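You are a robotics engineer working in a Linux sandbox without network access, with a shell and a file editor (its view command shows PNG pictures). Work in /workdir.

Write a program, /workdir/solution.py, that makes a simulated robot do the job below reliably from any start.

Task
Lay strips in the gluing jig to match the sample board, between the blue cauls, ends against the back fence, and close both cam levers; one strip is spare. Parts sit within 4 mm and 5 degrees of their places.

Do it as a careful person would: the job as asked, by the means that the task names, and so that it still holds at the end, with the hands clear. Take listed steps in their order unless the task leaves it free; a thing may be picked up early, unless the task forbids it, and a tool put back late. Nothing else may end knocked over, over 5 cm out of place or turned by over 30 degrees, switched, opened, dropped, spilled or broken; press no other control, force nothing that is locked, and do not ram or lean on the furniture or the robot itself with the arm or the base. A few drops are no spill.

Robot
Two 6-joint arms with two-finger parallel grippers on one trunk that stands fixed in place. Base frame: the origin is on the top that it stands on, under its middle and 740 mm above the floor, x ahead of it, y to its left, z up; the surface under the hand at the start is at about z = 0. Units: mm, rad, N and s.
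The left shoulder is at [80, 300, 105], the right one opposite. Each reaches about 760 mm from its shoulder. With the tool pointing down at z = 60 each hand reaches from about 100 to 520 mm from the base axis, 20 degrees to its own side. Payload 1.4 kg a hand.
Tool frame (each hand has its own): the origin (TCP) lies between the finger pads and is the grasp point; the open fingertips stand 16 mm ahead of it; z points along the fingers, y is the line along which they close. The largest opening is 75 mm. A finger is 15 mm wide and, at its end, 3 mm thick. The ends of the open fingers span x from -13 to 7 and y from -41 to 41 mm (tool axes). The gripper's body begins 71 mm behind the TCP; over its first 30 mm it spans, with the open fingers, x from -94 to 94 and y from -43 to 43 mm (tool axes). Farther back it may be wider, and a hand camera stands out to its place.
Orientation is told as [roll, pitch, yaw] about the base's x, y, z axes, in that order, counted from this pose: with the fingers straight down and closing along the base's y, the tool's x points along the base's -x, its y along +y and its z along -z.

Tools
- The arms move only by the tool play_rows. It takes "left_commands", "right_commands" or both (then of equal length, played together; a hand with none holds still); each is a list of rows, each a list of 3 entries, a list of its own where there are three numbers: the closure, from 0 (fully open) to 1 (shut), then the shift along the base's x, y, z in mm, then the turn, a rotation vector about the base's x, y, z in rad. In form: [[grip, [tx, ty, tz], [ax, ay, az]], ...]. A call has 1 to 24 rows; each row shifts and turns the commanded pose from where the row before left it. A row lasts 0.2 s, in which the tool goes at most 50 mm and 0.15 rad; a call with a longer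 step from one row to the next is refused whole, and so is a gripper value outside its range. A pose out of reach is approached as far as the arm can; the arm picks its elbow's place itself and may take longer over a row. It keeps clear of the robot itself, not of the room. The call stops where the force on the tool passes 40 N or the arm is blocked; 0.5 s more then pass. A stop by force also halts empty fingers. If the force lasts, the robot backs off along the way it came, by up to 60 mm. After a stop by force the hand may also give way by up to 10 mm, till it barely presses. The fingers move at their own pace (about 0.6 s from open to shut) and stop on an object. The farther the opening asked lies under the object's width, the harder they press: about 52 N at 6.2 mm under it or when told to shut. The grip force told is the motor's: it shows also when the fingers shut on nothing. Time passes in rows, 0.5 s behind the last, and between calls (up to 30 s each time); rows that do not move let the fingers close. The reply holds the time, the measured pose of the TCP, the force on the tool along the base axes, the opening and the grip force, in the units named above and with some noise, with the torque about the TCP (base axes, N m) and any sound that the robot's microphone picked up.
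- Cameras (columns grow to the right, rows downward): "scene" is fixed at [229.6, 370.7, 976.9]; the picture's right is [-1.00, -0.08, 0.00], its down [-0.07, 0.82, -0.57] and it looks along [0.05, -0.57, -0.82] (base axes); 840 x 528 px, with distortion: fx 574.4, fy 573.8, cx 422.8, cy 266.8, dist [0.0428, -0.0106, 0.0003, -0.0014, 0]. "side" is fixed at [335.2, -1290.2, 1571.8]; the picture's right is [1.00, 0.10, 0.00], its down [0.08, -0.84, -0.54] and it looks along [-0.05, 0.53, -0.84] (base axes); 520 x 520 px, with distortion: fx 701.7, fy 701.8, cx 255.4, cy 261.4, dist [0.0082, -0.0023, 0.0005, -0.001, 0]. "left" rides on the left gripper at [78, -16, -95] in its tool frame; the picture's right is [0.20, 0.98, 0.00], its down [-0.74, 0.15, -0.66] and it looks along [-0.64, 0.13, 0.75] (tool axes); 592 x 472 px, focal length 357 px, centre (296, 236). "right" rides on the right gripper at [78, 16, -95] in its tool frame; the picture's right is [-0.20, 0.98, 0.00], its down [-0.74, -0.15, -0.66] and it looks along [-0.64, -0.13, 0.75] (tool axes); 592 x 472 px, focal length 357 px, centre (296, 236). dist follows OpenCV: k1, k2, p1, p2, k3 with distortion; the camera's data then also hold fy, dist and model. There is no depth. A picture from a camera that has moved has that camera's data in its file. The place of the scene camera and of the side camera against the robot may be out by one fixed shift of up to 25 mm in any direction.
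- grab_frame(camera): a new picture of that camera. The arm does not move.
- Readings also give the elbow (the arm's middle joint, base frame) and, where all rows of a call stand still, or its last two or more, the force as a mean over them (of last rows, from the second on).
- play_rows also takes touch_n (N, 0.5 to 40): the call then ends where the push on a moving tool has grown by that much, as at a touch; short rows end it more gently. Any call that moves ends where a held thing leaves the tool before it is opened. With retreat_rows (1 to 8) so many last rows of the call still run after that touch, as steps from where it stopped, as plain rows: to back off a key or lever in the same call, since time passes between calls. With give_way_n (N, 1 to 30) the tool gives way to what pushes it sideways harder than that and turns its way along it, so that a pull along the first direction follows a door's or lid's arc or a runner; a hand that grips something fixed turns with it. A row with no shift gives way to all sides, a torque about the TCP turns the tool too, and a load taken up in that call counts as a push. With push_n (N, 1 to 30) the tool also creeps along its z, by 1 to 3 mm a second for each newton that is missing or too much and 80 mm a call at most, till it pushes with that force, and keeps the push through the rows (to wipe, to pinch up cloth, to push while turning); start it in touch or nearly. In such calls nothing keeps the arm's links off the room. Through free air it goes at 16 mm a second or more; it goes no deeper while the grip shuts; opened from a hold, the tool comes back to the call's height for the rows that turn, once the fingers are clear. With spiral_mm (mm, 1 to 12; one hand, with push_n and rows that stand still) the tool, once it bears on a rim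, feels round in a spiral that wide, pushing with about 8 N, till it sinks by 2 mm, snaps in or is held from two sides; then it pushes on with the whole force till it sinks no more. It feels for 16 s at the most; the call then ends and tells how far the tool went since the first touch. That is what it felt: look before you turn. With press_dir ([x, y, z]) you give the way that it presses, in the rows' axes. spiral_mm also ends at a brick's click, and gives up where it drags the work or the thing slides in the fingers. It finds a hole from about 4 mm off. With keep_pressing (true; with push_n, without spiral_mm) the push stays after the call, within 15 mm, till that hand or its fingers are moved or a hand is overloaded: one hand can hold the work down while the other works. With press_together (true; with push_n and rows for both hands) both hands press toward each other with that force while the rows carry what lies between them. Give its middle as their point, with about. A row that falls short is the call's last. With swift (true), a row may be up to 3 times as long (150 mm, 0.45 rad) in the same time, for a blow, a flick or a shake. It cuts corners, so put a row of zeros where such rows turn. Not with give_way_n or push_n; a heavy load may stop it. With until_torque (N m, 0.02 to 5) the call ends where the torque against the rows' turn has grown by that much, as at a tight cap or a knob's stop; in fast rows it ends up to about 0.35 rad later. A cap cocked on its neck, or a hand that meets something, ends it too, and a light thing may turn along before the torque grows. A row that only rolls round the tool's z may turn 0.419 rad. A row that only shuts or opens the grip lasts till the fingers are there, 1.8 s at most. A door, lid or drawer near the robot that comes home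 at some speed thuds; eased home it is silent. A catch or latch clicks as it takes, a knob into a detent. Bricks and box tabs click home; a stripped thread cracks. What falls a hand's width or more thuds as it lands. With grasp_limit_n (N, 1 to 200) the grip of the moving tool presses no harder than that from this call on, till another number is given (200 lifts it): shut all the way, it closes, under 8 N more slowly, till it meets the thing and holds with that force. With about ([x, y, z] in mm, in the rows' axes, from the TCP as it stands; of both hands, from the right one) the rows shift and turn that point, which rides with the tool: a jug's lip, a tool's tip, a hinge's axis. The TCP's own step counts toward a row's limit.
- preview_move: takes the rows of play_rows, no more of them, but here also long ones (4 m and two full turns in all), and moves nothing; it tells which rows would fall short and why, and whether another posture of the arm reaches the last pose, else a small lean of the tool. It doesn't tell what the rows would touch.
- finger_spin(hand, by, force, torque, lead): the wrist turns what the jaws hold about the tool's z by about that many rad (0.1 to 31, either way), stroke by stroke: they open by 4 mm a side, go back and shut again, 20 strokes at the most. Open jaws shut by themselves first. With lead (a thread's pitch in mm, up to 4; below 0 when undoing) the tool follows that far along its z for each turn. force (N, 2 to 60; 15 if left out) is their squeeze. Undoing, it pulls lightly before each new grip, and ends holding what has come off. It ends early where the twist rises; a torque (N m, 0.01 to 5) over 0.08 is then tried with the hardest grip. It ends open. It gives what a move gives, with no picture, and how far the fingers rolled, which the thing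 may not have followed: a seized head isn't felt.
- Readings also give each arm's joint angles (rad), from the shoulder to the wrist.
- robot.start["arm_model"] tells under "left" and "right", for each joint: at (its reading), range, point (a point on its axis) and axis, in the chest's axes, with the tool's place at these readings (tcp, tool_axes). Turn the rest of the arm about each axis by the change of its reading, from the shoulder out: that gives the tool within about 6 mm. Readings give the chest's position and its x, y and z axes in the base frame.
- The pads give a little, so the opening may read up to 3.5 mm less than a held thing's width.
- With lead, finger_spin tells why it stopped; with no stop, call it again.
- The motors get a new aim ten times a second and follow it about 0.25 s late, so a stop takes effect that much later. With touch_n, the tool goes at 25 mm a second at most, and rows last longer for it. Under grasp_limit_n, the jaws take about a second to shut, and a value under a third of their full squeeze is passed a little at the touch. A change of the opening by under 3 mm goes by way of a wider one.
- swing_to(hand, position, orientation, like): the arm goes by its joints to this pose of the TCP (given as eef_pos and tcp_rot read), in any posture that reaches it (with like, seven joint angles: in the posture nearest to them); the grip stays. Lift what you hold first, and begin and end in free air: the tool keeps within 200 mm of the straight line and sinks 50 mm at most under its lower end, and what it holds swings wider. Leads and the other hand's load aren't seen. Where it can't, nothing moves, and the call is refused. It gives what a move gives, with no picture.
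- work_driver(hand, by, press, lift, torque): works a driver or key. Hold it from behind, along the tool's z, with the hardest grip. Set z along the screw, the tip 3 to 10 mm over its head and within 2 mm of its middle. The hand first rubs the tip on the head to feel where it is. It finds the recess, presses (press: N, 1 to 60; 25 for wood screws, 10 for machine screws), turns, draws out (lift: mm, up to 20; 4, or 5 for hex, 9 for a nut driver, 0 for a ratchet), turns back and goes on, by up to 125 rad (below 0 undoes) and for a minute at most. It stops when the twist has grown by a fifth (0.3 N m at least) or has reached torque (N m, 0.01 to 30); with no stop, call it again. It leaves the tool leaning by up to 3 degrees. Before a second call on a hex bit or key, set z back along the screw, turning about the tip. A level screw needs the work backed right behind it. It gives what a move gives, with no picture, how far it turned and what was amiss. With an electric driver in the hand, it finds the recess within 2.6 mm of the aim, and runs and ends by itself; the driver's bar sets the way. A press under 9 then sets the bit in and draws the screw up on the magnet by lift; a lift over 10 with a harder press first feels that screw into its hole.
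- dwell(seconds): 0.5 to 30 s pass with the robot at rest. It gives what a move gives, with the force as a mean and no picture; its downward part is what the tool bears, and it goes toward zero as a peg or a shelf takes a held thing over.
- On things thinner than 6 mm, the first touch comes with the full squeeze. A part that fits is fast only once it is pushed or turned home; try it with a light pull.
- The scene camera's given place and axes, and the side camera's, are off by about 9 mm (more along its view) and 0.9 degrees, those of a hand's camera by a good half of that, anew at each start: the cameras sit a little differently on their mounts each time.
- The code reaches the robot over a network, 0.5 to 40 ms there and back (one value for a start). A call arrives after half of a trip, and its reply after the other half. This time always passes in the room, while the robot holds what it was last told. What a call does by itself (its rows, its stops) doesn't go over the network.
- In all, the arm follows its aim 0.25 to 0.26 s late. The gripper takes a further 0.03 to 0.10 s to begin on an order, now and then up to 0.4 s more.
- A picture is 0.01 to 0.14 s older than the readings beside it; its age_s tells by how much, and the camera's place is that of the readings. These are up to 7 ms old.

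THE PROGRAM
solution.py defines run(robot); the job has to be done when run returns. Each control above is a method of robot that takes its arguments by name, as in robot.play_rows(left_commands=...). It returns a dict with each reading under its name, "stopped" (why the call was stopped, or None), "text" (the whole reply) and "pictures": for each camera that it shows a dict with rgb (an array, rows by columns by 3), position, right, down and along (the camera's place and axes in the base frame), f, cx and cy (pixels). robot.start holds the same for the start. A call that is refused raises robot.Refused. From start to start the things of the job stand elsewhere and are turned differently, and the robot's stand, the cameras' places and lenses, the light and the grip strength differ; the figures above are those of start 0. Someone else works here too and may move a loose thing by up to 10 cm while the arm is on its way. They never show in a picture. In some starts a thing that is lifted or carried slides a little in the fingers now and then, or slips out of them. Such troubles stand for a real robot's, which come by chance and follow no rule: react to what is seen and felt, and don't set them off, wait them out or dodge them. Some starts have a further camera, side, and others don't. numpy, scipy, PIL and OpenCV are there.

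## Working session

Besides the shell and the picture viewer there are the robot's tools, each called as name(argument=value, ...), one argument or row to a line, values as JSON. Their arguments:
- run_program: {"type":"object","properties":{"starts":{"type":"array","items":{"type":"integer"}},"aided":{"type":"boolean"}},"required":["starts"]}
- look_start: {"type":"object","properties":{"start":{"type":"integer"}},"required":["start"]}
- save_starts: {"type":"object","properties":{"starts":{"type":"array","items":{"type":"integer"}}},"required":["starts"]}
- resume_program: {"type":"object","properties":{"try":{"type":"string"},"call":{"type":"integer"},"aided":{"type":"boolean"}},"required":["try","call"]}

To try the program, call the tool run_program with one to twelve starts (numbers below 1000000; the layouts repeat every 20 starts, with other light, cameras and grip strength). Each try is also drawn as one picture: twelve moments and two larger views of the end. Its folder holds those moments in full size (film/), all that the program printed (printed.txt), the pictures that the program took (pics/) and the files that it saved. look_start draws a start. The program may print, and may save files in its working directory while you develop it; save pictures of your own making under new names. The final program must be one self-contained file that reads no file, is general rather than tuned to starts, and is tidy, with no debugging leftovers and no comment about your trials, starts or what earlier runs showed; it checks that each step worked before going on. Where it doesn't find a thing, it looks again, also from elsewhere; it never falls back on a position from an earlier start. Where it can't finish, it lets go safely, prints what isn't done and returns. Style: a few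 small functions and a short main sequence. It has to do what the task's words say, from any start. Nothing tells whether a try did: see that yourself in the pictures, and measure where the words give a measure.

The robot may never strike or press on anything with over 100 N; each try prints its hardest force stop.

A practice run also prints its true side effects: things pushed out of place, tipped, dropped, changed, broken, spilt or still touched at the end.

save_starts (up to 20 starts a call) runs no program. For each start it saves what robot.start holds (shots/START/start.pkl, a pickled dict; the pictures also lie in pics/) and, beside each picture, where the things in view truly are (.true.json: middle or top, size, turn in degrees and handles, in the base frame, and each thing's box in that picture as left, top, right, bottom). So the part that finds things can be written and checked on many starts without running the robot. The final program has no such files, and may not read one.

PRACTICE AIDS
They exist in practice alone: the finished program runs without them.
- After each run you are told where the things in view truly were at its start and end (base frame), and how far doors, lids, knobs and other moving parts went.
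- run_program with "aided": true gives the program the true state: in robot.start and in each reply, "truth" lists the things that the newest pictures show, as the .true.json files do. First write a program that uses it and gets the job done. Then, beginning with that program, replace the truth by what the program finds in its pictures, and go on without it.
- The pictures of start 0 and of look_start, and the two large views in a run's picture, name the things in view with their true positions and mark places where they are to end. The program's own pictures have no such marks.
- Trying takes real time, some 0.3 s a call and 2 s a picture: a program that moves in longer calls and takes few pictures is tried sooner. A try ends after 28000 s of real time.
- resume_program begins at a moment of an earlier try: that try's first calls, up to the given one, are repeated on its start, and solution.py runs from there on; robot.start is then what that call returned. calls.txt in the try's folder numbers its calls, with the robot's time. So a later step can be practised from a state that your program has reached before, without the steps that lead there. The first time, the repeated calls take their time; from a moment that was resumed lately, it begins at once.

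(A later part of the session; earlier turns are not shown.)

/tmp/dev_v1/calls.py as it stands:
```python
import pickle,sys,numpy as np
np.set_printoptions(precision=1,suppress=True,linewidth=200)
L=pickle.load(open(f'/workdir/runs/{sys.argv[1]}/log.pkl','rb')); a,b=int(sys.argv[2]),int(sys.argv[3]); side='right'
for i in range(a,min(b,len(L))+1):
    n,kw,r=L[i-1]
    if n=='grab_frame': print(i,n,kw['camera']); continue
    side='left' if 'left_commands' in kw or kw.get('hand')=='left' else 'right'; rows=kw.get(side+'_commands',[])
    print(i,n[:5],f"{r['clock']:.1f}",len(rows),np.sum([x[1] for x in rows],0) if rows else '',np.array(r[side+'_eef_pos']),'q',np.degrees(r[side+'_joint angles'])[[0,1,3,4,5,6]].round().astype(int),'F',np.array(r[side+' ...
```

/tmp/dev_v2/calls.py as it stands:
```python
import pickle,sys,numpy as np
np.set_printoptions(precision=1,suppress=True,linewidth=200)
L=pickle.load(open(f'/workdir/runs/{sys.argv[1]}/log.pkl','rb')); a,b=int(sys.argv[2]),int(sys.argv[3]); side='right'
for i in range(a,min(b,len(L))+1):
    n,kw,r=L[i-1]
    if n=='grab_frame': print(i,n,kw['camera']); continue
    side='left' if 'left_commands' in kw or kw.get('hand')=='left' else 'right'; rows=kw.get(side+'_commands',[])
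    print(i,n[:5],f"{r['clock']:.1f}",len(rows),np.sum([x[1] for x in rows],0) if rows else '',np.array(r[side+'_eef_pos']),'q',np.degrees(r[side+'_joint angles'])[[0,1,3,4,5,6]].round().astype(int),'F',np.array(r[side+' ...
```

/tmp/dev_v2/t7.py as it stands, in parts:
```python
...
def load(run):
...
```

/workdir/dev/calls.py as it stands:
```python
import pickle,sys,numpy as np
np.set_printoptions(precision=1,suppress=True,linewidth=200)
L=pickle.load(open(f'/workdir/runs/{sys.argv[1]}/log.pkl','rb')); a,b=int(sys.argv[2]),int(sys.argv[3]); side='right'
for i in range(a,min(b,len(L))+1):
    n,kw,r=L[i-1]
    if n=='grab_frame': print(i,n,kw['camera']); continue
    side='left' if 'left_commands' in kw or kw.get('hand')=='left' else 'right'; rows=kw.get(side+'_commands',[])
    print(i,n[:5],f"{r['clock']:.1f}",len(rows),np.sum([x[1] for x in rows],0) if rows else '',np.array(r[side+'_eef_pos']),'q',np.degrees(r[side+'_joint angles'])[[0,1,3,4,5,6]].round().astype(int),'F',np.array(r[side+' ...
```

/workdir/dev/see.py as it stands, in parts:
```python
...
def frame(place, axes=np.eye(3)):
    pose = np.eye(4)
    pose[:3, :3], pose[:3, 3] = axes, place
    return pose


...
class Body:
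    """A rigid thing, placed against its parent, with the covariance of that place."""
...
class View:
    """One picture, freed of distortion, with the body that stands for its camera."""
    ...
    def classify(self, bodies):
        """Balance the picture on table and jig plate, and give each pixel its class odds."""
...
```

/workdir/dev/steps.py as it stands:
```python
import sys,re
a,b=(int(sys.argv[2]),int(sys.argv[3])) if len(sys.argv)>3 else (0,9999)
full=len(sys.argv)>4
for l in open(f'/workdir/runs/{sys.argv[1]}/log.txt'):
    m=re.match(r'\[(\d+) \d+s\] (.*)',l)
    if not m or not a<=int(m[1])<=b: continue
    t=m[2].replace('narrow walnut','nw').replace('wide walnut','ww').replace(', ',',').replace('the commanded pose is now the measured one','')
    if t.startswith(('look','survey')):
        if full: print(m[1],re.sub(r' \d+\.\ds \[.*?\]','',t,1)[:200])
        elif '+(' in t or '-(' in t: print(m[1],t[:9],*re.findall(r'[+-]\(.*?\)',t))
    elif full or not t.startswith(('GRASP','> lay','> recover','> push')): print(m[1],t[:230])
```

View /workdir/view/a.png

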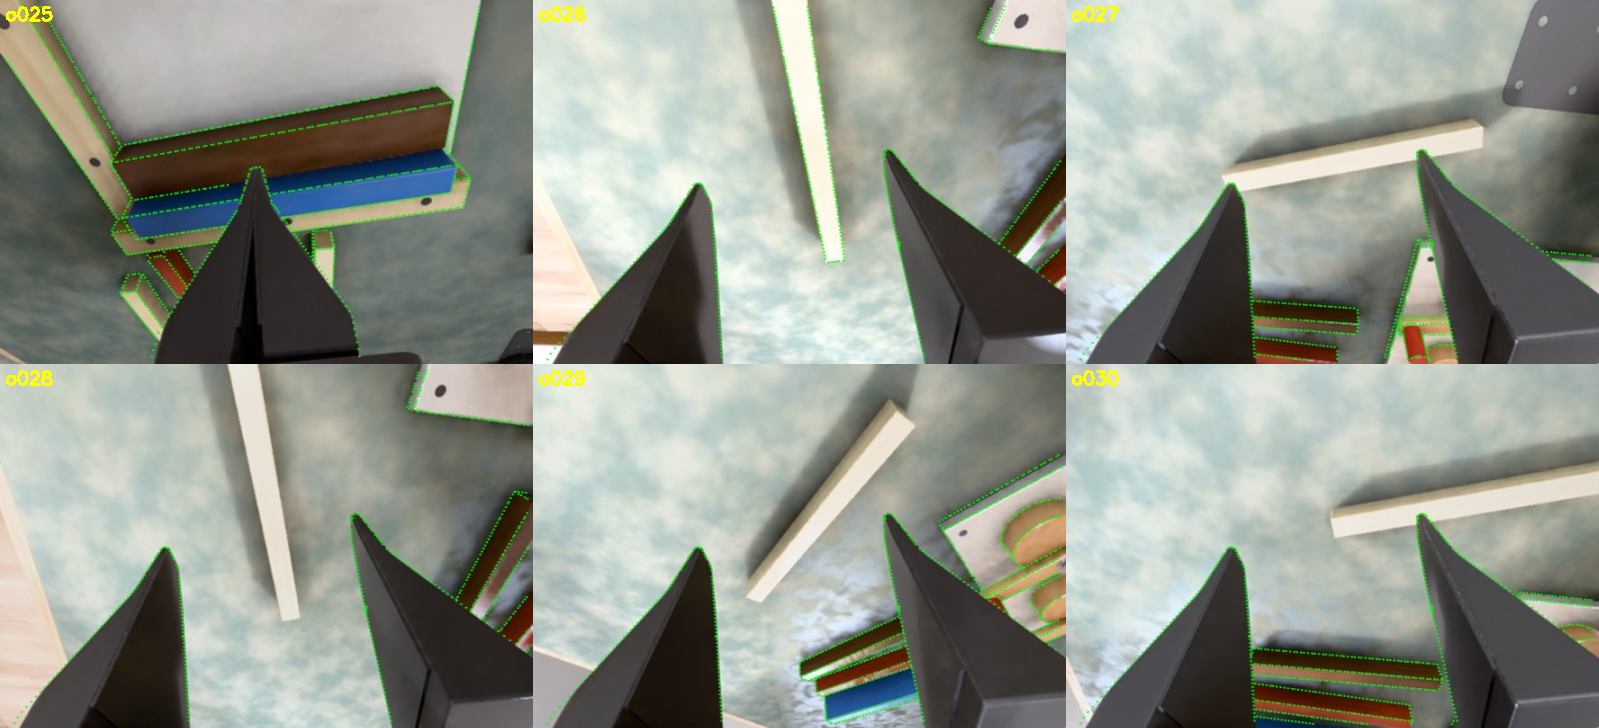

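```bash
cd /workdir/dev; sed -i "s/'',t,1)/'',t,count=1)/" steps.py; cat > t16.py <<'E'
from t14 import *
import glob
fs=sorted(f for f in glob.glob('/workdir/runs/019_start1/pics/*_right.png') if '/000_' not in f)
for f,pts in((fs[23],[(290,100),(150,100),(100,150)]),(fs[24],[(300,175),(300,158),(150,80)]),(fs[25],[(300,150),(150,100)])):
    pic=json.load(open(f[:-3]+'json')); pic['rgb']=np.array(Image.open(f))[:405,:,:3]
    axes=Rotation.from_matrix(np.transpose([pic[k] for k in('right','down','along')])).as_matrix()
    v=View(pic,Body('c',[],frame(pic['position'],axes))); v.classify([])
    print(f[-13:],(v.raw_tone-v.tone)[0,0])
    for x,y in pts: print(v.rgb[y,x].round(),v.tone[y,x],v.odds[:,y,x])
E
python3 t16.py; for s in 3 10 14 16; do echo == $s; python3 steps.py 019_start$s | grep -v "survey\|> pick" | cut -c1-200 | head -60; done
```

```text
124_right.png [-0.02  0.07  5.02]
[255. 252. 239.] [ 0.03 -0.02  0.54] [0.22 0.59 0.05 0.03 0.05 0.02 0.03]
[221. 230. 217.] [-0.02 -0.02  0.43] [0.73 0.08 0.02 0.02 0.06 0.04 0.04]
[236. 242. 230.] [-0.   -0.03  0.49] [0.57 0.21 0.03 0.03 0.06 0.04 0.04]
126_right.png [-0.01  0.05  4.77]
[243. 235. 224.] [ 0.04 -0.01  0.73] [0.07 0.72 0.1  0.03 0.03 0.02 0.01]
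[91. 91. 80.] [ 0.01  0.06 -0.18] [0.8  0.02 0.   0.01 0.03 0.   0.11]
[199. 212. 207.] [-0.05 -0.03  0.61] [0.47 0.07 0.02 0.03 0.11 0.17 0.06]
129_right.png [-0.02  0.07  4.99]
[234. 226. 213.] [ 0.05 -0.01  0.48] [0.16 0.62 0.08 0.05 0.05 0.01 0.02]
[193. 205. 195.] [-0.04 -0.02  0.36] [0.79 0.03 0.01 0.02 0.05 0.04 0.04]
== 3
34 RELOC caul [-5. -0.  1.  0. -1. -0.]
103 DROP maple [328.0,-69.0,105.0]
105 PRINT setback: staged drop
106 > hunt 
108 STRAY 4.7s maple [344,-125,43] 62 side [0.23,0.09,0.97] [[0,58,13,1],[90,55,64,1],[45,58,27,1],[-45,54,59,1]] | *maple[0.8,0.3,0.1,60.2] tilt97/85
110 STRAY 10.1s maple [340,-128,43] 62 side [0.21,0.09,0.97] [[0,53,-56,1],[90,47,-22,0],[45,48,-62,0],[-45,54,-78,0]] | *maple[18.8,-10.0,1.3,60.8] tilt97/85
112 STRAY 12.4s maple [361,-140,40] 59 side [0.22,0.11,0.97] [[0,79,-26,1],[90,70,93,2],[45,76,0,2],[-45,89,-22,1]] | *maple[0.8,-0.7,-1.3,57.8] tilt97/84
121 > hand_over 
133 look o031 -(maple [641,-411,11] 103)
144 > set_aside 
173 RELOC maple [ 1.  0.  2.  0. -2.  0.]
200 DROP padauk [367.0,-219.0,108.0]
202 PRINT setback: staged drop
203 > hunt 
205 STRAY 5.5s padauk [367,-211,27] 137 side [-0.08,-0.06,0.99] [[0,75,-14,0],[90,73,67,1],[45,80,29,1],[-45,76,45,1]] | maple[1.3,1.9,0.0,-0.0] tilt180/0; *padauk[1.5,0.3,-1.1,45.9] tilt86/86
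207 STRAY 10.4s padauk [367,-213,27] 138 side [-0.07,-0.03,1.0] [[0,113,25,1],[90,111,122,2],[45,118,79,2],[-45,120,74,2]] | maple[1.3,1.9,0.0,-0.0] tilt180/0; *padauk[-0.4,0.8,-1.0,46.4] tilt86/88
217 > hand_over 
232 > set_aside 
302 DROP maple [340.0,-150.0,22.0]
304 PRINT setback: staged drop
379 > set_aside 
398 > set_aside 
401 DROP maple [199.0,40.0,60.0]
403 PRINT setback: staged drop
405 > hunt 
410 STRAY 5.2s maple [200,40,11] 74  [0.0,0.0,1.0] [[0,27,56,1],[90,25,-6,0],[45,25,13,1],[-45,21,29,1]] | maple[-0.9,-0.0,0.0,0.0] tilt180/0; *maple[-0.2,-1.5,0.0,-0.2]
412 STRAY 13.5s maple [199,40,11] 74  [0.0,0.0,1.0] [[0,55,116,2],[90,52,35,1],[45,52,30,1],[-45,52,59,2]] | maple[-0.9,-0.0,0.0,0.0] tilt180/0; *maple[-0.3,-2.2,0.0,-0.1]
483 > hunt 
515 PRINT not done: no maple was found
== 10
19 look o006 -(nw [108,280,11] 93)
39 > hunt 
56 STRAY 8.6s nw [112,467,13] 179  [0.0,0.65,0.76] [[0,41,-129,0],[90,35,-130,0],[45,36,-85,0],[-45,37,-130,0]] | 
129 DROP maple [326.0,-166.0,68.0]
131 PRINT setback: staged drop
133 > hunt 
135 STRAY 5.0s maple [320,-168,20] 177 side [-0.0,-0.0,1.0] [[0,45,-15,0],[90,44,64,1],[45,51,-9,0],[-45,48,-8,0]] | *maple[1.8,0.7,0.0,20.7] tilt90/90
137 STRAY 10.7s maple [320,-169,20] 177 side [0.0,-0.0,1.0] [[0,72,-10,0],[90,70,117,2],[45,83,-33,0],[-45,80,67,2]] | *maple[1.2,0.6,0.0,20.8] tilt90/90
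149 > hand_over 
153 look o037 -(maple [613,-520,11] 118)
162 > set_aside 
213 look o050 +(maple [331,75,11] 92)
226 DROP padauk [364.0,-106.0,115.0]
228 PRINT setback: staged drop
229 > hunt 
231 STRAY 5.2s padauk [335,-41,8] -0 side [0.0,-0.0,1.0] [[0,23,8,1],[90,21,16,1],[45,25,21,0],[-45,24,26,1]] | maple[-9.2,1.2,0.0,0.2]; maple[-0.5,1.3,0.0,0.3] tilt180/0; *padauk[2.3,-0.2,0.0,-5.1] t
233 STRAY 10.8s padauk [336,-40,8] 0 side [-0.0,-0.0,1.0] [[0,58,26,1],[90,56,80,2],[45,69,93,1],[-45,70,77,1]] | maple[-11.4,-0.3,0.0,-0.1]; maple[-0.6,0.9,0.0,0.3] tilt180/0; *padauk[1.0,-1.0,0.0,-4
236 look o055 -(maple [253,-900,11] 0)
249 PRINT setback: the right arm: stopped in row 23 (right hand): the held thing left the tool; 
250 > hunt 
252 STRAY 4.7s padauk [491,-331,27] 151 side [0.19,0.07,0.98] [[0,45,37,1],[90,40,53,1],[45,46,18,1],[-45,42,52,1]] | maple[-11.4,-0.3,0.0,-0.1]; *padauk[2.6,-1.3,-3.4,60.8] tilt84/86; maple[-0.6,0.9,
254 STRAY 11.8s padauk [490,-334,27] 152 side [0.21,0.09,0.97] [[0,82,48,2],[90,75,91,2],[45,82,8,0],[-45,80,87,2]] | maple[-11.4,-0.3,0.0,-0.1]; *padauk[-0.4,-0.6,-2.7,62.1] tilt84/85; maple[-0.6,0.9
254 > hunt 
257 STRAY 2.5s maple [287,-897,8] 0 side [-0.0,-0.0,1.0] [[0,65,-58,0],[90,58,-48,0],[45,83,-72,0],[-45,80,-43,0]] | maple[-11.4,-0.3,0.0,-0.1]; padauk[-0.4,-0.6,-2.7,62.1] tilt84/85; maple[-0.6,0.9,0
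261 STRAY 4.1s maple [231,-897,11] 180 side [0.01,0.16,0.99] [[0,181,-125,0],[90,158,-117,0],[45,154,16,0],[-45,147,-80,0]] | maple[-11.4,-0.3,0.0,-0.1]; padauk[-0.4,-0.6,-2.7,62.1] tilt84/85; maple[-
263 STRAY 10.2s maple [245,-900,11] -0 side [0.0,0.58,0.82] [[0,154,-123,0],[90,127,-107,0],[45,123,-58,0],[-45,142,-15,0]] | maple[-11.4,-0.3,0.0,-0.1]; padauk[-0.4,-0.6,-2.7,62.1] tilt84/85; maple[-
268 STRAY 10.3s maple [274,-899,13] 180 side [0.01,0.88,0.48] [[0,102,-197,0],[90,99,-129,0],[45,115,-29,0],[-45,113,-9,1]] | maple[-11.4,-0.3,0.0,-0.1]; padauk[-0.4,-0.6,-2.7,62.1] tilt84/85; maple[-
278 > hand_over 
282 look o070 -(caul [443,-564,20] 83)
297 > set_aside 
324 PRINT setback: the padauk has slipped out
326 PRINT setback: the left arm: stopped in row 2 (left hand): the held thing left the tool; 
328 > hunt 
331 STRAY 5.4s padauk [343,-36,8] -1 side [-0.0,0.0,1.0] [[0,36,2,0],[90,32,23,1],[45,37,11,0],[-45,37,30,1]] | maple[-12.7,1.2,0.0,-0.0]; padauk[1.3,-2.9,0.0,-0.8] tilt180/0; maple[0.2,1.7,0.0,-0.0] 
333 STRAY 11.2s padauk [343,-38,8] 1 side [-0.0,0.0,1.0] [[0,71,20,1],[90,68,87,2],[45,85,55,2],[-45,81,50,2]] | maple[-10.9,-0.3,0.0,-0.2]; padauk[1.3,-2.9,0.0,-0.8] tilt180/0; maple[0.1,1.1,0.0,0.3]
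349 DROP padauk [324.0,-182.0,70.0]
351 PRINT setback: staged drop
353 > hunt 
355 STRAY 5.7s padauk [323,-177,23] 1  [0.0,0.0,1.0] [[0,52,63,1],[90,50,3,0],[45,53,12,1],[-45,49,25,1]] | *padauk[0.9,-0.8,0.0,0.2] tilt180/0; maple[2.4,1.2,-0.0,0.5] tilt180/0; padauk[2.5,0.1,0.0,-
357 STRAY 12.1s padauk [323,-177,23] 1  [0.0,0.0,1.0] [[0,87,116,2],[90,81,-22,0],[45,80,50,2],[-45,80,56,1]] | *padauk[0.7,-0.9,0.0,0.4] tilt180/0; maple[2.4,1.2,-0.0,0.5] tilt180/0; padauk[1.8,0.2,0
367 RELOC padauk [-12.  -0.   0.   0.   0.   0.]
367 > drag right padauk [322,-165,23] -0[18. -0.  0.]
383 RELOC padauk [-7.  0.  0.  0.  0.  0.]
383 > drag right padauk [327,-165,23] -0[14. -0.  0.]
398 > drag right padauk [329,-165,23] -0[12. -0.  0.]
413 > drag right padauk [330,-165,23] -0[10. -0.  0.]
493 > drag right cherry [335,-206,23] -0[ 6. -0.  0.]
525 DROP maple [369.0,13.0,85.0]
527 PRINT setback: staged drop
528 > hunt 
530 STRAY 4.3s maple [391,-2,34] 45  [-0.18,0.08,0.98] [[0,35,52,1],[90,32,4,0],[45,36,18,1],[-45,34,10,1]] | *maple[-1.2,-0.9,-0.3,4.2] tilt16/11; padauk[0.7,0.0,0.0,0.0] tilt180/0; maple[-1.8,-0.0,0
532 STRAY 13.0s maple [391,0,34] 43  [-0.21,0.14,0.97] [[0,65,110,2],[90,62,9,1],[45,70,107,2],[-45,69,108,2]] | *maple[-0.2,0.7,-0.2,2.3] tilt16/15; padauk[0.7,0.0,0.0,0.0] tilt180/0; maple[-1.8,-0.0
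534 look o115 +(maple [602,98,11] 112)
578 > hand_over 
630 > set_aside 
632 DROP maple [462.0,178.0,134.0]
634 PRINT setback: staged drop
635 > hunt 
637 STRAY 4.7s maple [507,210,8] 124 side [-0.0,-0.0,1.0] [[0,26,7,1],[90,24,45,1],[45,26,13,1],[-45,25,46,0]] | padauk[0.9,0.0,0.0,0.0] tilt180/0; *maple[2.4,-1.0,0.0,-0.7] tilt90/90; maple[-1.5,-0.0
639 STRAY 11.5s maple [506,210,8] 124 side [-0.0,-0.0,1.0] [[0,56,12,0],[90,52,99,2],[45,58,53,1],[-45,56,89,1]] | padauk[0.9,0.0,0.0,0.0] tilt180/0; *maple[2.6,-0.3,0.0,-0.7] tilt90/90; maple[-1.5,-0
== 14
52 RELOC ww [56. 13.  0.  0.  0. -1.]
100 DROP maple [301.0,491.0,108.0]
102 PRINT setback: staged drop
103 > hunt 
105 STRAY 5.0s maple [290,505,41] 69 side [-0.32,-0.09,0.94] [[0,32,41,1],[90,31,52,1],[45,30,50,1],[-45,34,7,0]] | *maple[-2.1,2.3,-2.4,68.8] tilt83/85
107 STRAY 9.9s maple [291,505,42] 70 side [-0.35,-0.12,0.93] [[0,52,34,1],[90,46,101,2],[45,51,96,2],[-45,48,93,2]] | *maple[-1.2,2.1,-1.1,70.0] tilt83/83
116 > hand_over 
128 look o031 -(maple [476,570,11] 89)
138 > set_aside 
151 PRINT setback: the right arm: stopped in row 1 (right hand): the force on the tool passed its limit at 40 N (the readings are from after the stop); 
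234 DROP padauk [380.0,589.0,86.0]
236 PRINT setback: staged drop
237 > hunt 
239 STRAY 5.2s padauk [376,588,11] 93  [0.0,0.0,1.0] [[0,54,61,1],[90,52,31,1],[45,57,16,1],[-45,56,60,1]] | *padauk[2.7,0.8,0.0,0.0]
241 STRAY 9.5s padauk [377,585,11] 93  [0.0,0.0,1.0] [[0,90,111,2],[90,85,30,1],[45,85,16,1],[-45,88,15,1]] | *padauk[-0.8,0.3,0.0,0.2]
272 > drag left ww [286,424,23] -0[ 6. -0.  0.]
328 DROP cherry [204.0,464.0,89.0]
330 PRINT setback: staged drop
331 > hunt 
333 STRAY 4.1s cherry [179,564,11] 25  [0.0,0.0,1.0] [[0,45,49,1],[90,40,-1,0],[45,51,13,1],[-45,42,4,0]] | *cherry[1.7,-0.5,0.0,-0.6] tilt180/0
335 STRAY 10.7s cherry [180,564,11] 26  [0.0,0.0,1.0] [[0,102,102,2],[90,53,-11,0],[45,115,75,1],[-45,113,75,1]] | *cherry[1.2,-0.8,0.0,-0.0] tilt180/0
424 DROP padauk [281.0,283.0,92.0]
426 PRINT setback: staged drop
428 > hunt 
430 STRAY 6.3s padauk [272,290,23] 2  [0.0,0.0,1.0] [[0,50,52,1],[90,48,17,0],[45,51,16,1],[-45,47,26,0]] | *padauk[0.8,-0.0,0.0,-0.3]; cherry[1.3,0.0,0.0,0.0] tilt180/0
432 STRAY 11.7s padauk [272,290,23] 2  [0.0,0.0,1.0] [[0,95,106,2],[90,90,39,1],[45,89,9,0],[-45,87,26,1]] | *padauk[1.4,0.2,0.0,0.1]; cherry[1.3,0.0,0.0,0.0] tilt180/0
441 RELOC padauk [-13.  -0.   0.   0.   0.   0.]
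441 > drag left padauk [273,303,23] -0[18. -0.  0.]
459 RELOC padauk [-10.   0.   0.   0.   0.  -0.]
459 > drag left padauk [275,303,23] -0[16. -0.  0.]
474 RELOC padauk [-9.  0.  0.  0.  0.  0.]
474 > drag left padauk [276,303,23] -0[15. -0.  0.]
489 RELOC padauk [-8.  0.  0.  0.  0.  0.]
489 > drag left padauk [277,303,23] -0[14. -0.  0.]
504 RELOC padauk [-7. -0.  0.  0.  0.  0.]
601 DROP caul [431.0,119.0,125.0]
603 PRINT setback: staged drop
604 > hunt 
606 STRAY 3.9s caul [532,172,10] 128 side [0.0,-0.0,1.0] [[0,37,-16,0],[90,26,21,1],[45,39,-4,0],[-45,37,-9,0]] | cherry[1.5,0.0,0.0,0.0] tilt180/0; *caul[-1.6,0.7,0.0,89.7] tilt90/90
608 STRAY 9.6s caul [534,173,10] 129 side [-0.0,-0.0,1.0] [[0,78,-85,0],[90,62,62,2],[45,71,42,2],[-45,62,62,2]] | cherry[1.5,0.0,0.0,0.0] tilt180/0; *caul[0.2,0.7,0.0,-89.2] tilt90/90
623 > hand_over 
640 > set_aside 
666 > set_aside 
684 > set_aside 
686 DROP caul [202.0,-40.0,71.0]
688 PRINT setback: staged drop
690 > hunt 
694 STRAY 4.0s caul [200,-42,20] 76  [0.0,0.0,1.0] [[0,78,68,1],[90,64,-35,0],[45,66,-10,0],[-45,53,8,0]] | cherry[1.5,0.0,0.0,0.0] tilt180/0; *caul[1.0,0.2,0.0,-0.3]
696 STRAY 9.1s caul [201,-41,20] 76  [0.0,0.0,1.0] [[0,131,138,2],[90,104,-30,0],[45,139,144,2],[-45,94,-37,0]] | cherry[1.5,0.0,0.0,0.0] tilt180/0; *caul[-0.2,1.0,-0.0,-0.1]
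727 > swing_step 
741 > swing_step 
744 > swing_step 
757 > swing_step 
759 PRINT done
== 16
101 DROP maple [338.0,338.0,23.0]
103 PRINT setback: staged drop
204 DROP cherry [320.0,306.0,91.0]
206 PRINT setback: staged drop
208 > hunt 
210 STRAY 5.2s cherry [322,268,29] -2 side [0.0,-0.0,1.0] [[0,62,-45,0],[90,58,67,1],[45,60,-49,0],[-45,52,5,0]] | *cherry[-1.3,0.2,0.0,1.8] tilt90/90
212 STRAY 10.9s cherry [323,269,29] -1 side [0.0,-0.0,1.0] [[0,102,-35,0],[90,84,97,2],[45,108,-49,0],[-45,109,-14,0]] | maple[-3.7,7.6,0.0,-0.2]; *cherry[-0.8,0.6,0.0,2.0] tilt90/90
221 > hand_over 
243 > set_aside 
264 > set_aside 
284 > set_aside 
287 DROP cherry [199.0,-100.0,65.0]
289 PRINT setback: staged drop
291 > hunt 
295 STRAY 4.9s cherry [200,-102,11] 90  [0.0,0.0,1.0] [[0,68,65,1],[90,64,-43,0],[45,75,4,0],[-45,73,64,1]] | *cherry[-1.3,0.4,-0.0,-0.1]
297 STRAY 10.4s cherry [201,-102,11] 90  [0.0,0.0,1.0] [[0,127,124,2],[90,115,-69,0],[45,133,-26,0],[-45,134,46,1]] | *cherry[-1.9,-0.0,0.0,-0.2]
320 RELOC cherry [-12.   0.  14.  -0.   0.   0.]
321 PRINT setback: the cherry doesn't come down on the jig's bed
325 RELOC cherry [16.  0.  2.  0. -8.  0.]
353 > drag left ww [336,378,23] 1[6. 0. 0.]
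404 > drag left padauk [336,339,23] 1[6. 0. 0.]
430 DROP padauk [375.0,74.0,128.0]
432 PRINT setback: staged drop
433 > hunt 
435 STRAY 5.2s padauk [362,54,19] 120 side [0.1,0.05,0.99] [[0,83,0,0],[90,78,14,1],[45,88,21,1],[-45,87,44,1]] | *padauk[-0.6,-1.2,1.2,-60.9] tilt93/87; caul[5.4,8.6,0.0,0.1]
437 STRAY 10.6s padauk [363,54,18] 118 side [0.09,-0.06,0.99] [[0,98,-6,0],[90,92,126,1],[45,110,9,0],[-45,105,78,1]] | *padauk[-0.1,-1.2,0.1,-62.3] tilt93/86; caul[6.6,5.1,0.0,1.1]
439 STRAY 16.3s padauk [363,56,18] 119 side [0.09,-0.05,0.99] [[0,141,16,1],[90,136,171,2],[45,155,37,2],[-45,147,159,2]] | *padauk[0.2,0.2,-0.4,-61.9] tilt93/87
456 > hand_over 
506 PRINT setback: what the fingers closed on is 1 mm wide
507 > hunt 
509 STRAY 4.6s maple [666,532,11] 113  [0.0,0.0,1.0] [[0,33,51,1],[90,31,-3,0],[45,29,4,0],[-45,32,28,1]] | *maple[-0.9,-1.7,0.0,0.4] lev [0,2]
511 STRAY 8.0s maple [667,533,11] 113  [0.0,0.0,1.0] [[0,63,108,2],[90,60,14,1],[45,59,52,1],[-45,60,-1,1]] | *maple[-0.1,-3.7,0.0,0.4] lev [0,2]
511 > work_free 
511 > drag left maple [667,533,11] 113[-32. -14.   0.]
527 > hunt 
529 STRAY 4.1s maple [662,531,11] 112  [0.0,0.0,1.0] [[0,40,47,1],[90,38,12,1],[45,35,5,0],[-45,40,41,1]] | *maple[0.3,1.8,0.0,-0.4] lev [0,2]
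531 STRAY 8.6s maple [668,533,11] 113  [0.0,0.0,1.0] [[0,66,105,2],[90,67,22,2],[45,60,74,2],[-45,67,23,2]] | *maple[-0.5,-4.2,0.0,0.4] lev [0,2]
531 > work_free 
531 > drag left maple [668,533,11] 113[-32. -14.   0.]
547 > hunt 
549 STRAY 5.6s maple [662,531,11] 112  [0.0,0.0,1.0] [[0,40,48,1],[90,38,13,1],[45,35,9,1],[-45,39,41,1]] | *maple[0.1,2.0,0.0,-0.6] lev [0,2]
551 STRAY 10.9s maple [667,533,11] 113  [0.0,0.0,1.0] [[0,64,105,2],[90,65,25,2],[45,60,48,1],[-45,66,25,2]] | *maple[-0.6,-3.8,-0.0,0.4] lev [0,2]
551 > work_free 
551 > drag left maple [667,533,11] 113[-32. -14.   0.]
567 > hunt 
570 STRAY 4.8s maple [661,531,11] 112  [0.0,0.0,1.0] [[0,39,46,1],[90,38,13,1],[45,34,5,0],[-45,39,40,1]] | *maple[0.4,2.3,0.0,-0.5] lev [0,2]
572 STRAY 9.9s maple [668,533,11] 113  [0.0,0.0,1.0] [[0,65,101,2],[90,66,22,2],[45,59,63,2],[-45,66,16,1]] | *maple[-0.6,-4.3,0.0,0.4] lev [0,2]
572 > work_free 
572 > drag left maple [668,533,11] 113[-32. -14.   0.]
587 > hunt 
590 STRAY 4.5s maple [665,532,11] 112  [0.0,0.0,1.0] [[0,38,51,1],[90,36,7,0],[45,34,4,0],[-45,38,41,1]] | *maple[-0.7,-1.0,-0.0,-0.5] lev [0,2]
592 STRAY 9.9s maple [668,533,11] 113  [0.0,0.0,1.0] [[0,68,108,2],[90,67,20,1],[45,62,53,1],[-45,67,19,1]] | *maple[-0.6,-4.4,0.0,0.3] lev [0,2]
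592 > work_free 
592 > drag left maple [668,533,11] 113[-32. -14.   0.]
608 > hunt 
611 STRAY 5.0s maple [665,531,11] 112  [0.0,0.0,1.0] [[0,37,50,1],[90,36,10,1],[45,33,5,0],[-45,37,29,1]] | *maple[-1.0,-1.1,0.0,-0.6] lev [0,2]
613 STRAY 11.5s maple [668,533,11] 113  [0.0,0.0,1.0] [[0,67,108,2],[90,66,19,2],[45,61,51,1],[-45,67,59,2]] | *maple[-0.6,-4.1,0.0,0.4] lev [0,2]
613 > work_free 
613 > drag left maple [668,533,11] 113[-32. -14.   0.]
627 > hunt 
```

```bash
cd /workdir/dev; python3 steps.py 019_start14 138 152 f | cut -c1-170; python3 calls.py 019_start14 139 152;  python3 steps.py 019_start16 495 508 f | cut -c1-170; python3 calls.py 019_start16 496 506; grep -n "force on the tool" ../runs/019_start16/log.txt | cut -c1-60;  python3 calls.py 019_start16 512 526; python3 calls.py 019_start1 332 345
```

```text
138 look o033 [1415.0,0.75] | *maple[-0.4,-3.5,6.5,1.0] tilt46/44
138 > set_aside 
139 survey o034 2.4s scene  +(maple [478,572,11] 88) | *maple[-0.4,-3.5,6.5,1.0] tilt46/44
141 look o035 [1060.0,0.79] | *maple[-2.7,0.3,9.3,-0.2] tilt2/1
148 look o036 [945.0,0.78] | *maple[-2.6,0.8,8.3,-0.1] tilt2/0
151 PRINT setback: the right arm: stopped in row 1 (right hand): the force on the tool passed its limit at 40 N (the readings are from after the stop); 
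151 > recover 
152 > pick left maple [478,572,11] 88
139 grab_frame scene
140 play_ 289.6 17 [ 44.6 -46.3 -94.2] [322.1 -45.5  65.4] q [ 49  27  84  67  91 -46] F [-2 -3  0] 15.0 
141 grab_frame right
142 play_ 293.6 2 [ 1.1  1.5 -6.3] [324.2 -43.6  61.6] q [ 50  28  84  67  91 -46] F [-4 -3  0] 15.0 
143 play_ 294.9 4 [ -5.2  -6.1 -45.7] [323.4 -44.7  26.4] q [ 50  30  89  61  91 -46] F [0 1 4] 15.0 
144 play_ 295.8 2 [-0.6  0.7 -3.9] [323.2 -44.5  26.2] q [ 50  30  89  61  91 -46] F [0 0 6] 15.0 
145 play_ 296.8 2 [-1.4 -1.6 -3.1] [323.2 -44.4  26. ] q [ 50  30  89  61  91 -46] F [ 1  1 10] 15.0 
146 play_ 297.7 2 [-0.2 -0.2 -0.2] [323.3 -44.4  26. ] q [ 50  30  89  61  91 -46] F [ 1  2 10] 15.0 
147 play_ 298.6 2 [0. 0. 0.] [323.4 -44.3  26. ] q [ 50  30  89  61  91 -46] F [ 1  0 10] 15.0 
148 grab_frame right
149 play_ 301.7 3 [-1.4 -0.  -8.6] [323.3 -44.   25.5] q [ 50  30  89  61  92 -46] F [ 0  0 12] 15.0 
150 play_ 302.6 4 [0. 0. 0.] [323.8 -44.8  18.8] q [ 50  31  90  59  92 -45] F [1 1 2] 23.0 stopped in row 1 (right hand): the force on the tool passed 
151 swing 303.3 0  [323.8 -45.1  19. ] q [ 50  31  90  59  92 -45] F [0 0 1] 23.0 
152 play_ 304.9 5 [ 1.9  2.3 59.2] [324.4 -43.9  64.6] q [ 50  30  81  70  92 -46] F [ 0  0 -2] 23.0 
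495 look o109 [328.0,0.75] | *maple[0.0,1.5,0.0,0.2] lev [0,2]
497 look o110 [196.0,0.86] | *maple[0.5,1.1,0.0,-0.1] lev [0,2]
497 GRASP back -0 lean 0 roll -30 open 28 j3 58 maple 0.86
506 PRINT setback: what the fingers closed on is 1 mm wide
506 > recover 
507 > hunt 
496 play_ 1072.4 4 [  7.4  48.7 -37.7] [604.6 496.6  61.1] q [-23  45  64  42  94  91] F [-6 -3 -1] 43.8 
497 grab_frame left
498 play_ 1074.6 3 [  7.9   1.3 -15. ] [613.3 498.7  49.3] q [-23  47  62  41  93  91] F [-6 -3 -1] 43.8 
499 play_ 1075.5 2 [ 0.1  0.2 -2.2] [616.9 499.2  47.6] q [-23  48  61  41  93  90] F [-6 -3 -1] 43.8 
500 play_ 1076.4 2 [-11.8  -0.6  11.4] [615.6 499.3  47.6] q [-23  48  61  41  93  90] F [5 1 1] 43.8 
501 play_ 1077.3 2 [-2.1 -0.3 -0.7] [609.6 497.4  39. ] q [-23  48  63  41  93  90] F [ 2  0 -2] 43.8 
502 play_ 1078.3 2 [ 7.2  3.1 15.7] [611.7 498.5  42.9] q [-23  48  62  41  93  90] F [-1 -1 -2] 43.8 
503 play_ 1079.4 3 [ 14.6   6.3 -46.5] [623.  504.2  24.7] q [-23  52  59  40  93  90] F [-6 -2  0] 43.8 
504 play_ 1080.3 2 [ 3.3 -2.2 -2.9] [625.9 505.1  23.7] q [-23  53  58  39  93  90] F [-7 -3 -1] 43.8 
505 play_ 1081.9 4 [0. 0. 0.] [632.  507.2  30.6] q [-23  53  58  38  93  90] F [-4 -3  1] 0.2 
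506 play_ 1083.6 4 [0. 0. 0.] [632.  507.3  30.4] q [-23  53  58  38  93  90] F [-4 -2  1] 48.7 
260:[653 1516s] PRINT setback: the left arm: stopped in row 
291:[718 1709s] PRINT setback: the left arm: stopped in row 
512 play_ 1115.7 7 [ -9.9  50.2 -79.2] [613.  503.9  81.5] q [-24  61  28  69  91  92] F [-3 -1 -1] 0.1 
513 grab_frame left
514 play_ 1120.9 20 [ 3.5 -7.   0.7] [620.8 504.8  68.7] q [-24  66  20  71  91  90] F [-1  0  0] 0.1 
515 play_ 1123.6 11 [ 0.9 -0.3 -2.2] [616.2 501.   53.1] q [-24  64  26  69  91  91] F [4 2 0] 0.1 
516 play_ 1125.0 4 [-2.5  6.9  0. ] [618.2 505.   58.1] q [-24  65  23  70  91  91] F [-2 -1 -2] 0.1 
517 play_ 1126.9 7 [ 2.1 -5.8 -0. ] [615.4 500.6  49.7] q [-24  64  27  69  91  91] F [ 2  1 -1] 0.1 
518 play_ 1128.8 7 [ 0.3  0.1 -7. ] [617.  501.4  50.2] q [-24  64  27  67  91  91] F [4 2 0] 0.1 
519 play_ 1130.2 4 [-0.1 -0.  -8.1] [615.  500.4  32.4] q [-24  63  33  64  91  91] F [8 4 0] 0.1 
520 play_ 1131.5 4 [-5.7 -2.3 -0.3] [610.4 498.4  33. ] q [-24  60  39  61  91  91] F [8 4 1] 0.1 
521 play_ 1132.8 4 [-5.6 -2.3 -0.3] [605.3 496.1  32.1] q [-24  57  44  58  91  91] F [9 4 0] 0.1 
522 play_ 1134.2 4 [-5.6 -2.3 -0.3] [599.8 493.6  33.1] q [-24  55  49  56  91  91] F [8 3 0] 0.1 
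523 play_ 1135.5 4 [-5.6 -2.3 -0.3] [594.  491.2  32.6] q [-24  52  53  54  91  91] F [8 4 1] 0.1 
524 play_ 1136.8 4 [-5.6 -2.2 -0.3] [588.5 488.6  32.9] q [-24  50  57  52  91  91] F [8 3 0] 0.1 
525 play_ 1138.2 4 [-5.5 -2.2 -0.3] [584.2 487.3  34. ] q [-24  49  59  51  91  91] F [7 4 0] 0.1 
526 play_ 1139.5 4 [-5.6 -2.3 -0.3] [578.4 484.1  34.5] q [-24  47  63  50  91  91] F [6 4 0] 0.1 
332 play_ 756.0 17 [-15.6  -3.2 -32.3] [ 325.8 -207.3   84.3] q [15 14 99 69 85 12] F [0 0 2] 0.1 
333 grab_frame right
334 play_ 758.2 4 [ -1.4   3.5 -30.1] [ 327.1 -204.7   54.4] q [ 15  15 104  62  86  13] F [ 0 -1  2] 0.1 
335 play_ 759.1 2 [ 0.9 -3.6  7.3] [ 326.4 -207.7   52.9] q [ 15  15 105  62  86  14] F [3 0 1] 0.1 
336 play_ 760.1 2 [ -2.   -0.5 -16. ] [ 325.4 -207.2   50.8] q [ 15  15 105  62  86  14] F [ 1 -1  9] 0.1 
337 play_ 761.4 4 [-0.3 -0.1 -8. ] [ 325.5 -207.5   50.5] q [ 15  15 105  62  86  14] F [ 3  1 14] 0.1 
338 play_ 762.8 4 [ 6.1 -0.1 -0.2] [ 326.  -207.7   50.6] q [ 15  15 105  62  86  14] F [-4  0 13] 0.1 
339 play_ 764.1 4 [ 6.1 -0.1 -0.3] [ 326.6 -207.9   50.6] q [ 15  17 103  63  86  14] F [-3  0 13] 0.1 
340 play_ 765.4 4 [ 6.1 -0.2 -0.3] [ 327.2 -207.9   50.8] q [ 14  17 103  64  86  14] F [-4 -1 13] 0.1 
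341 play_ 766.8 4 [ 6.  -0.2 -0.3] [ 327.7 -208.    51.1] q [ 14  19 101  65  86  14] F [-6  1 12] 0.1 
342 play_ 768.1 4 [ 6.  -0.3 -0.3] [ 328.6 -207.6   51.7] q [ 14  20 100  67  85  13] F [-8  0 11] 0.1 
343 play_ 769.4 4 [ 6.  -0.3 -0.3] [ 329.4 -208.1   51.9] q [14 21 98 68 85 13] F [-8  1 10] 0.1 
344 play_ 770.8 4 [ 6.  -0.3 -0.3] [ 330.2 -207.7   52.1] q [14 23 97 70 85 13] F [-8  0 11] 0.1 
345 play_ 772.5 6 [-33.3  -1.7  76.2] [ 330.9 -210.3   94.5] q [14 21 89 79 85 13] F [-1  1 -3] 0.1 
```

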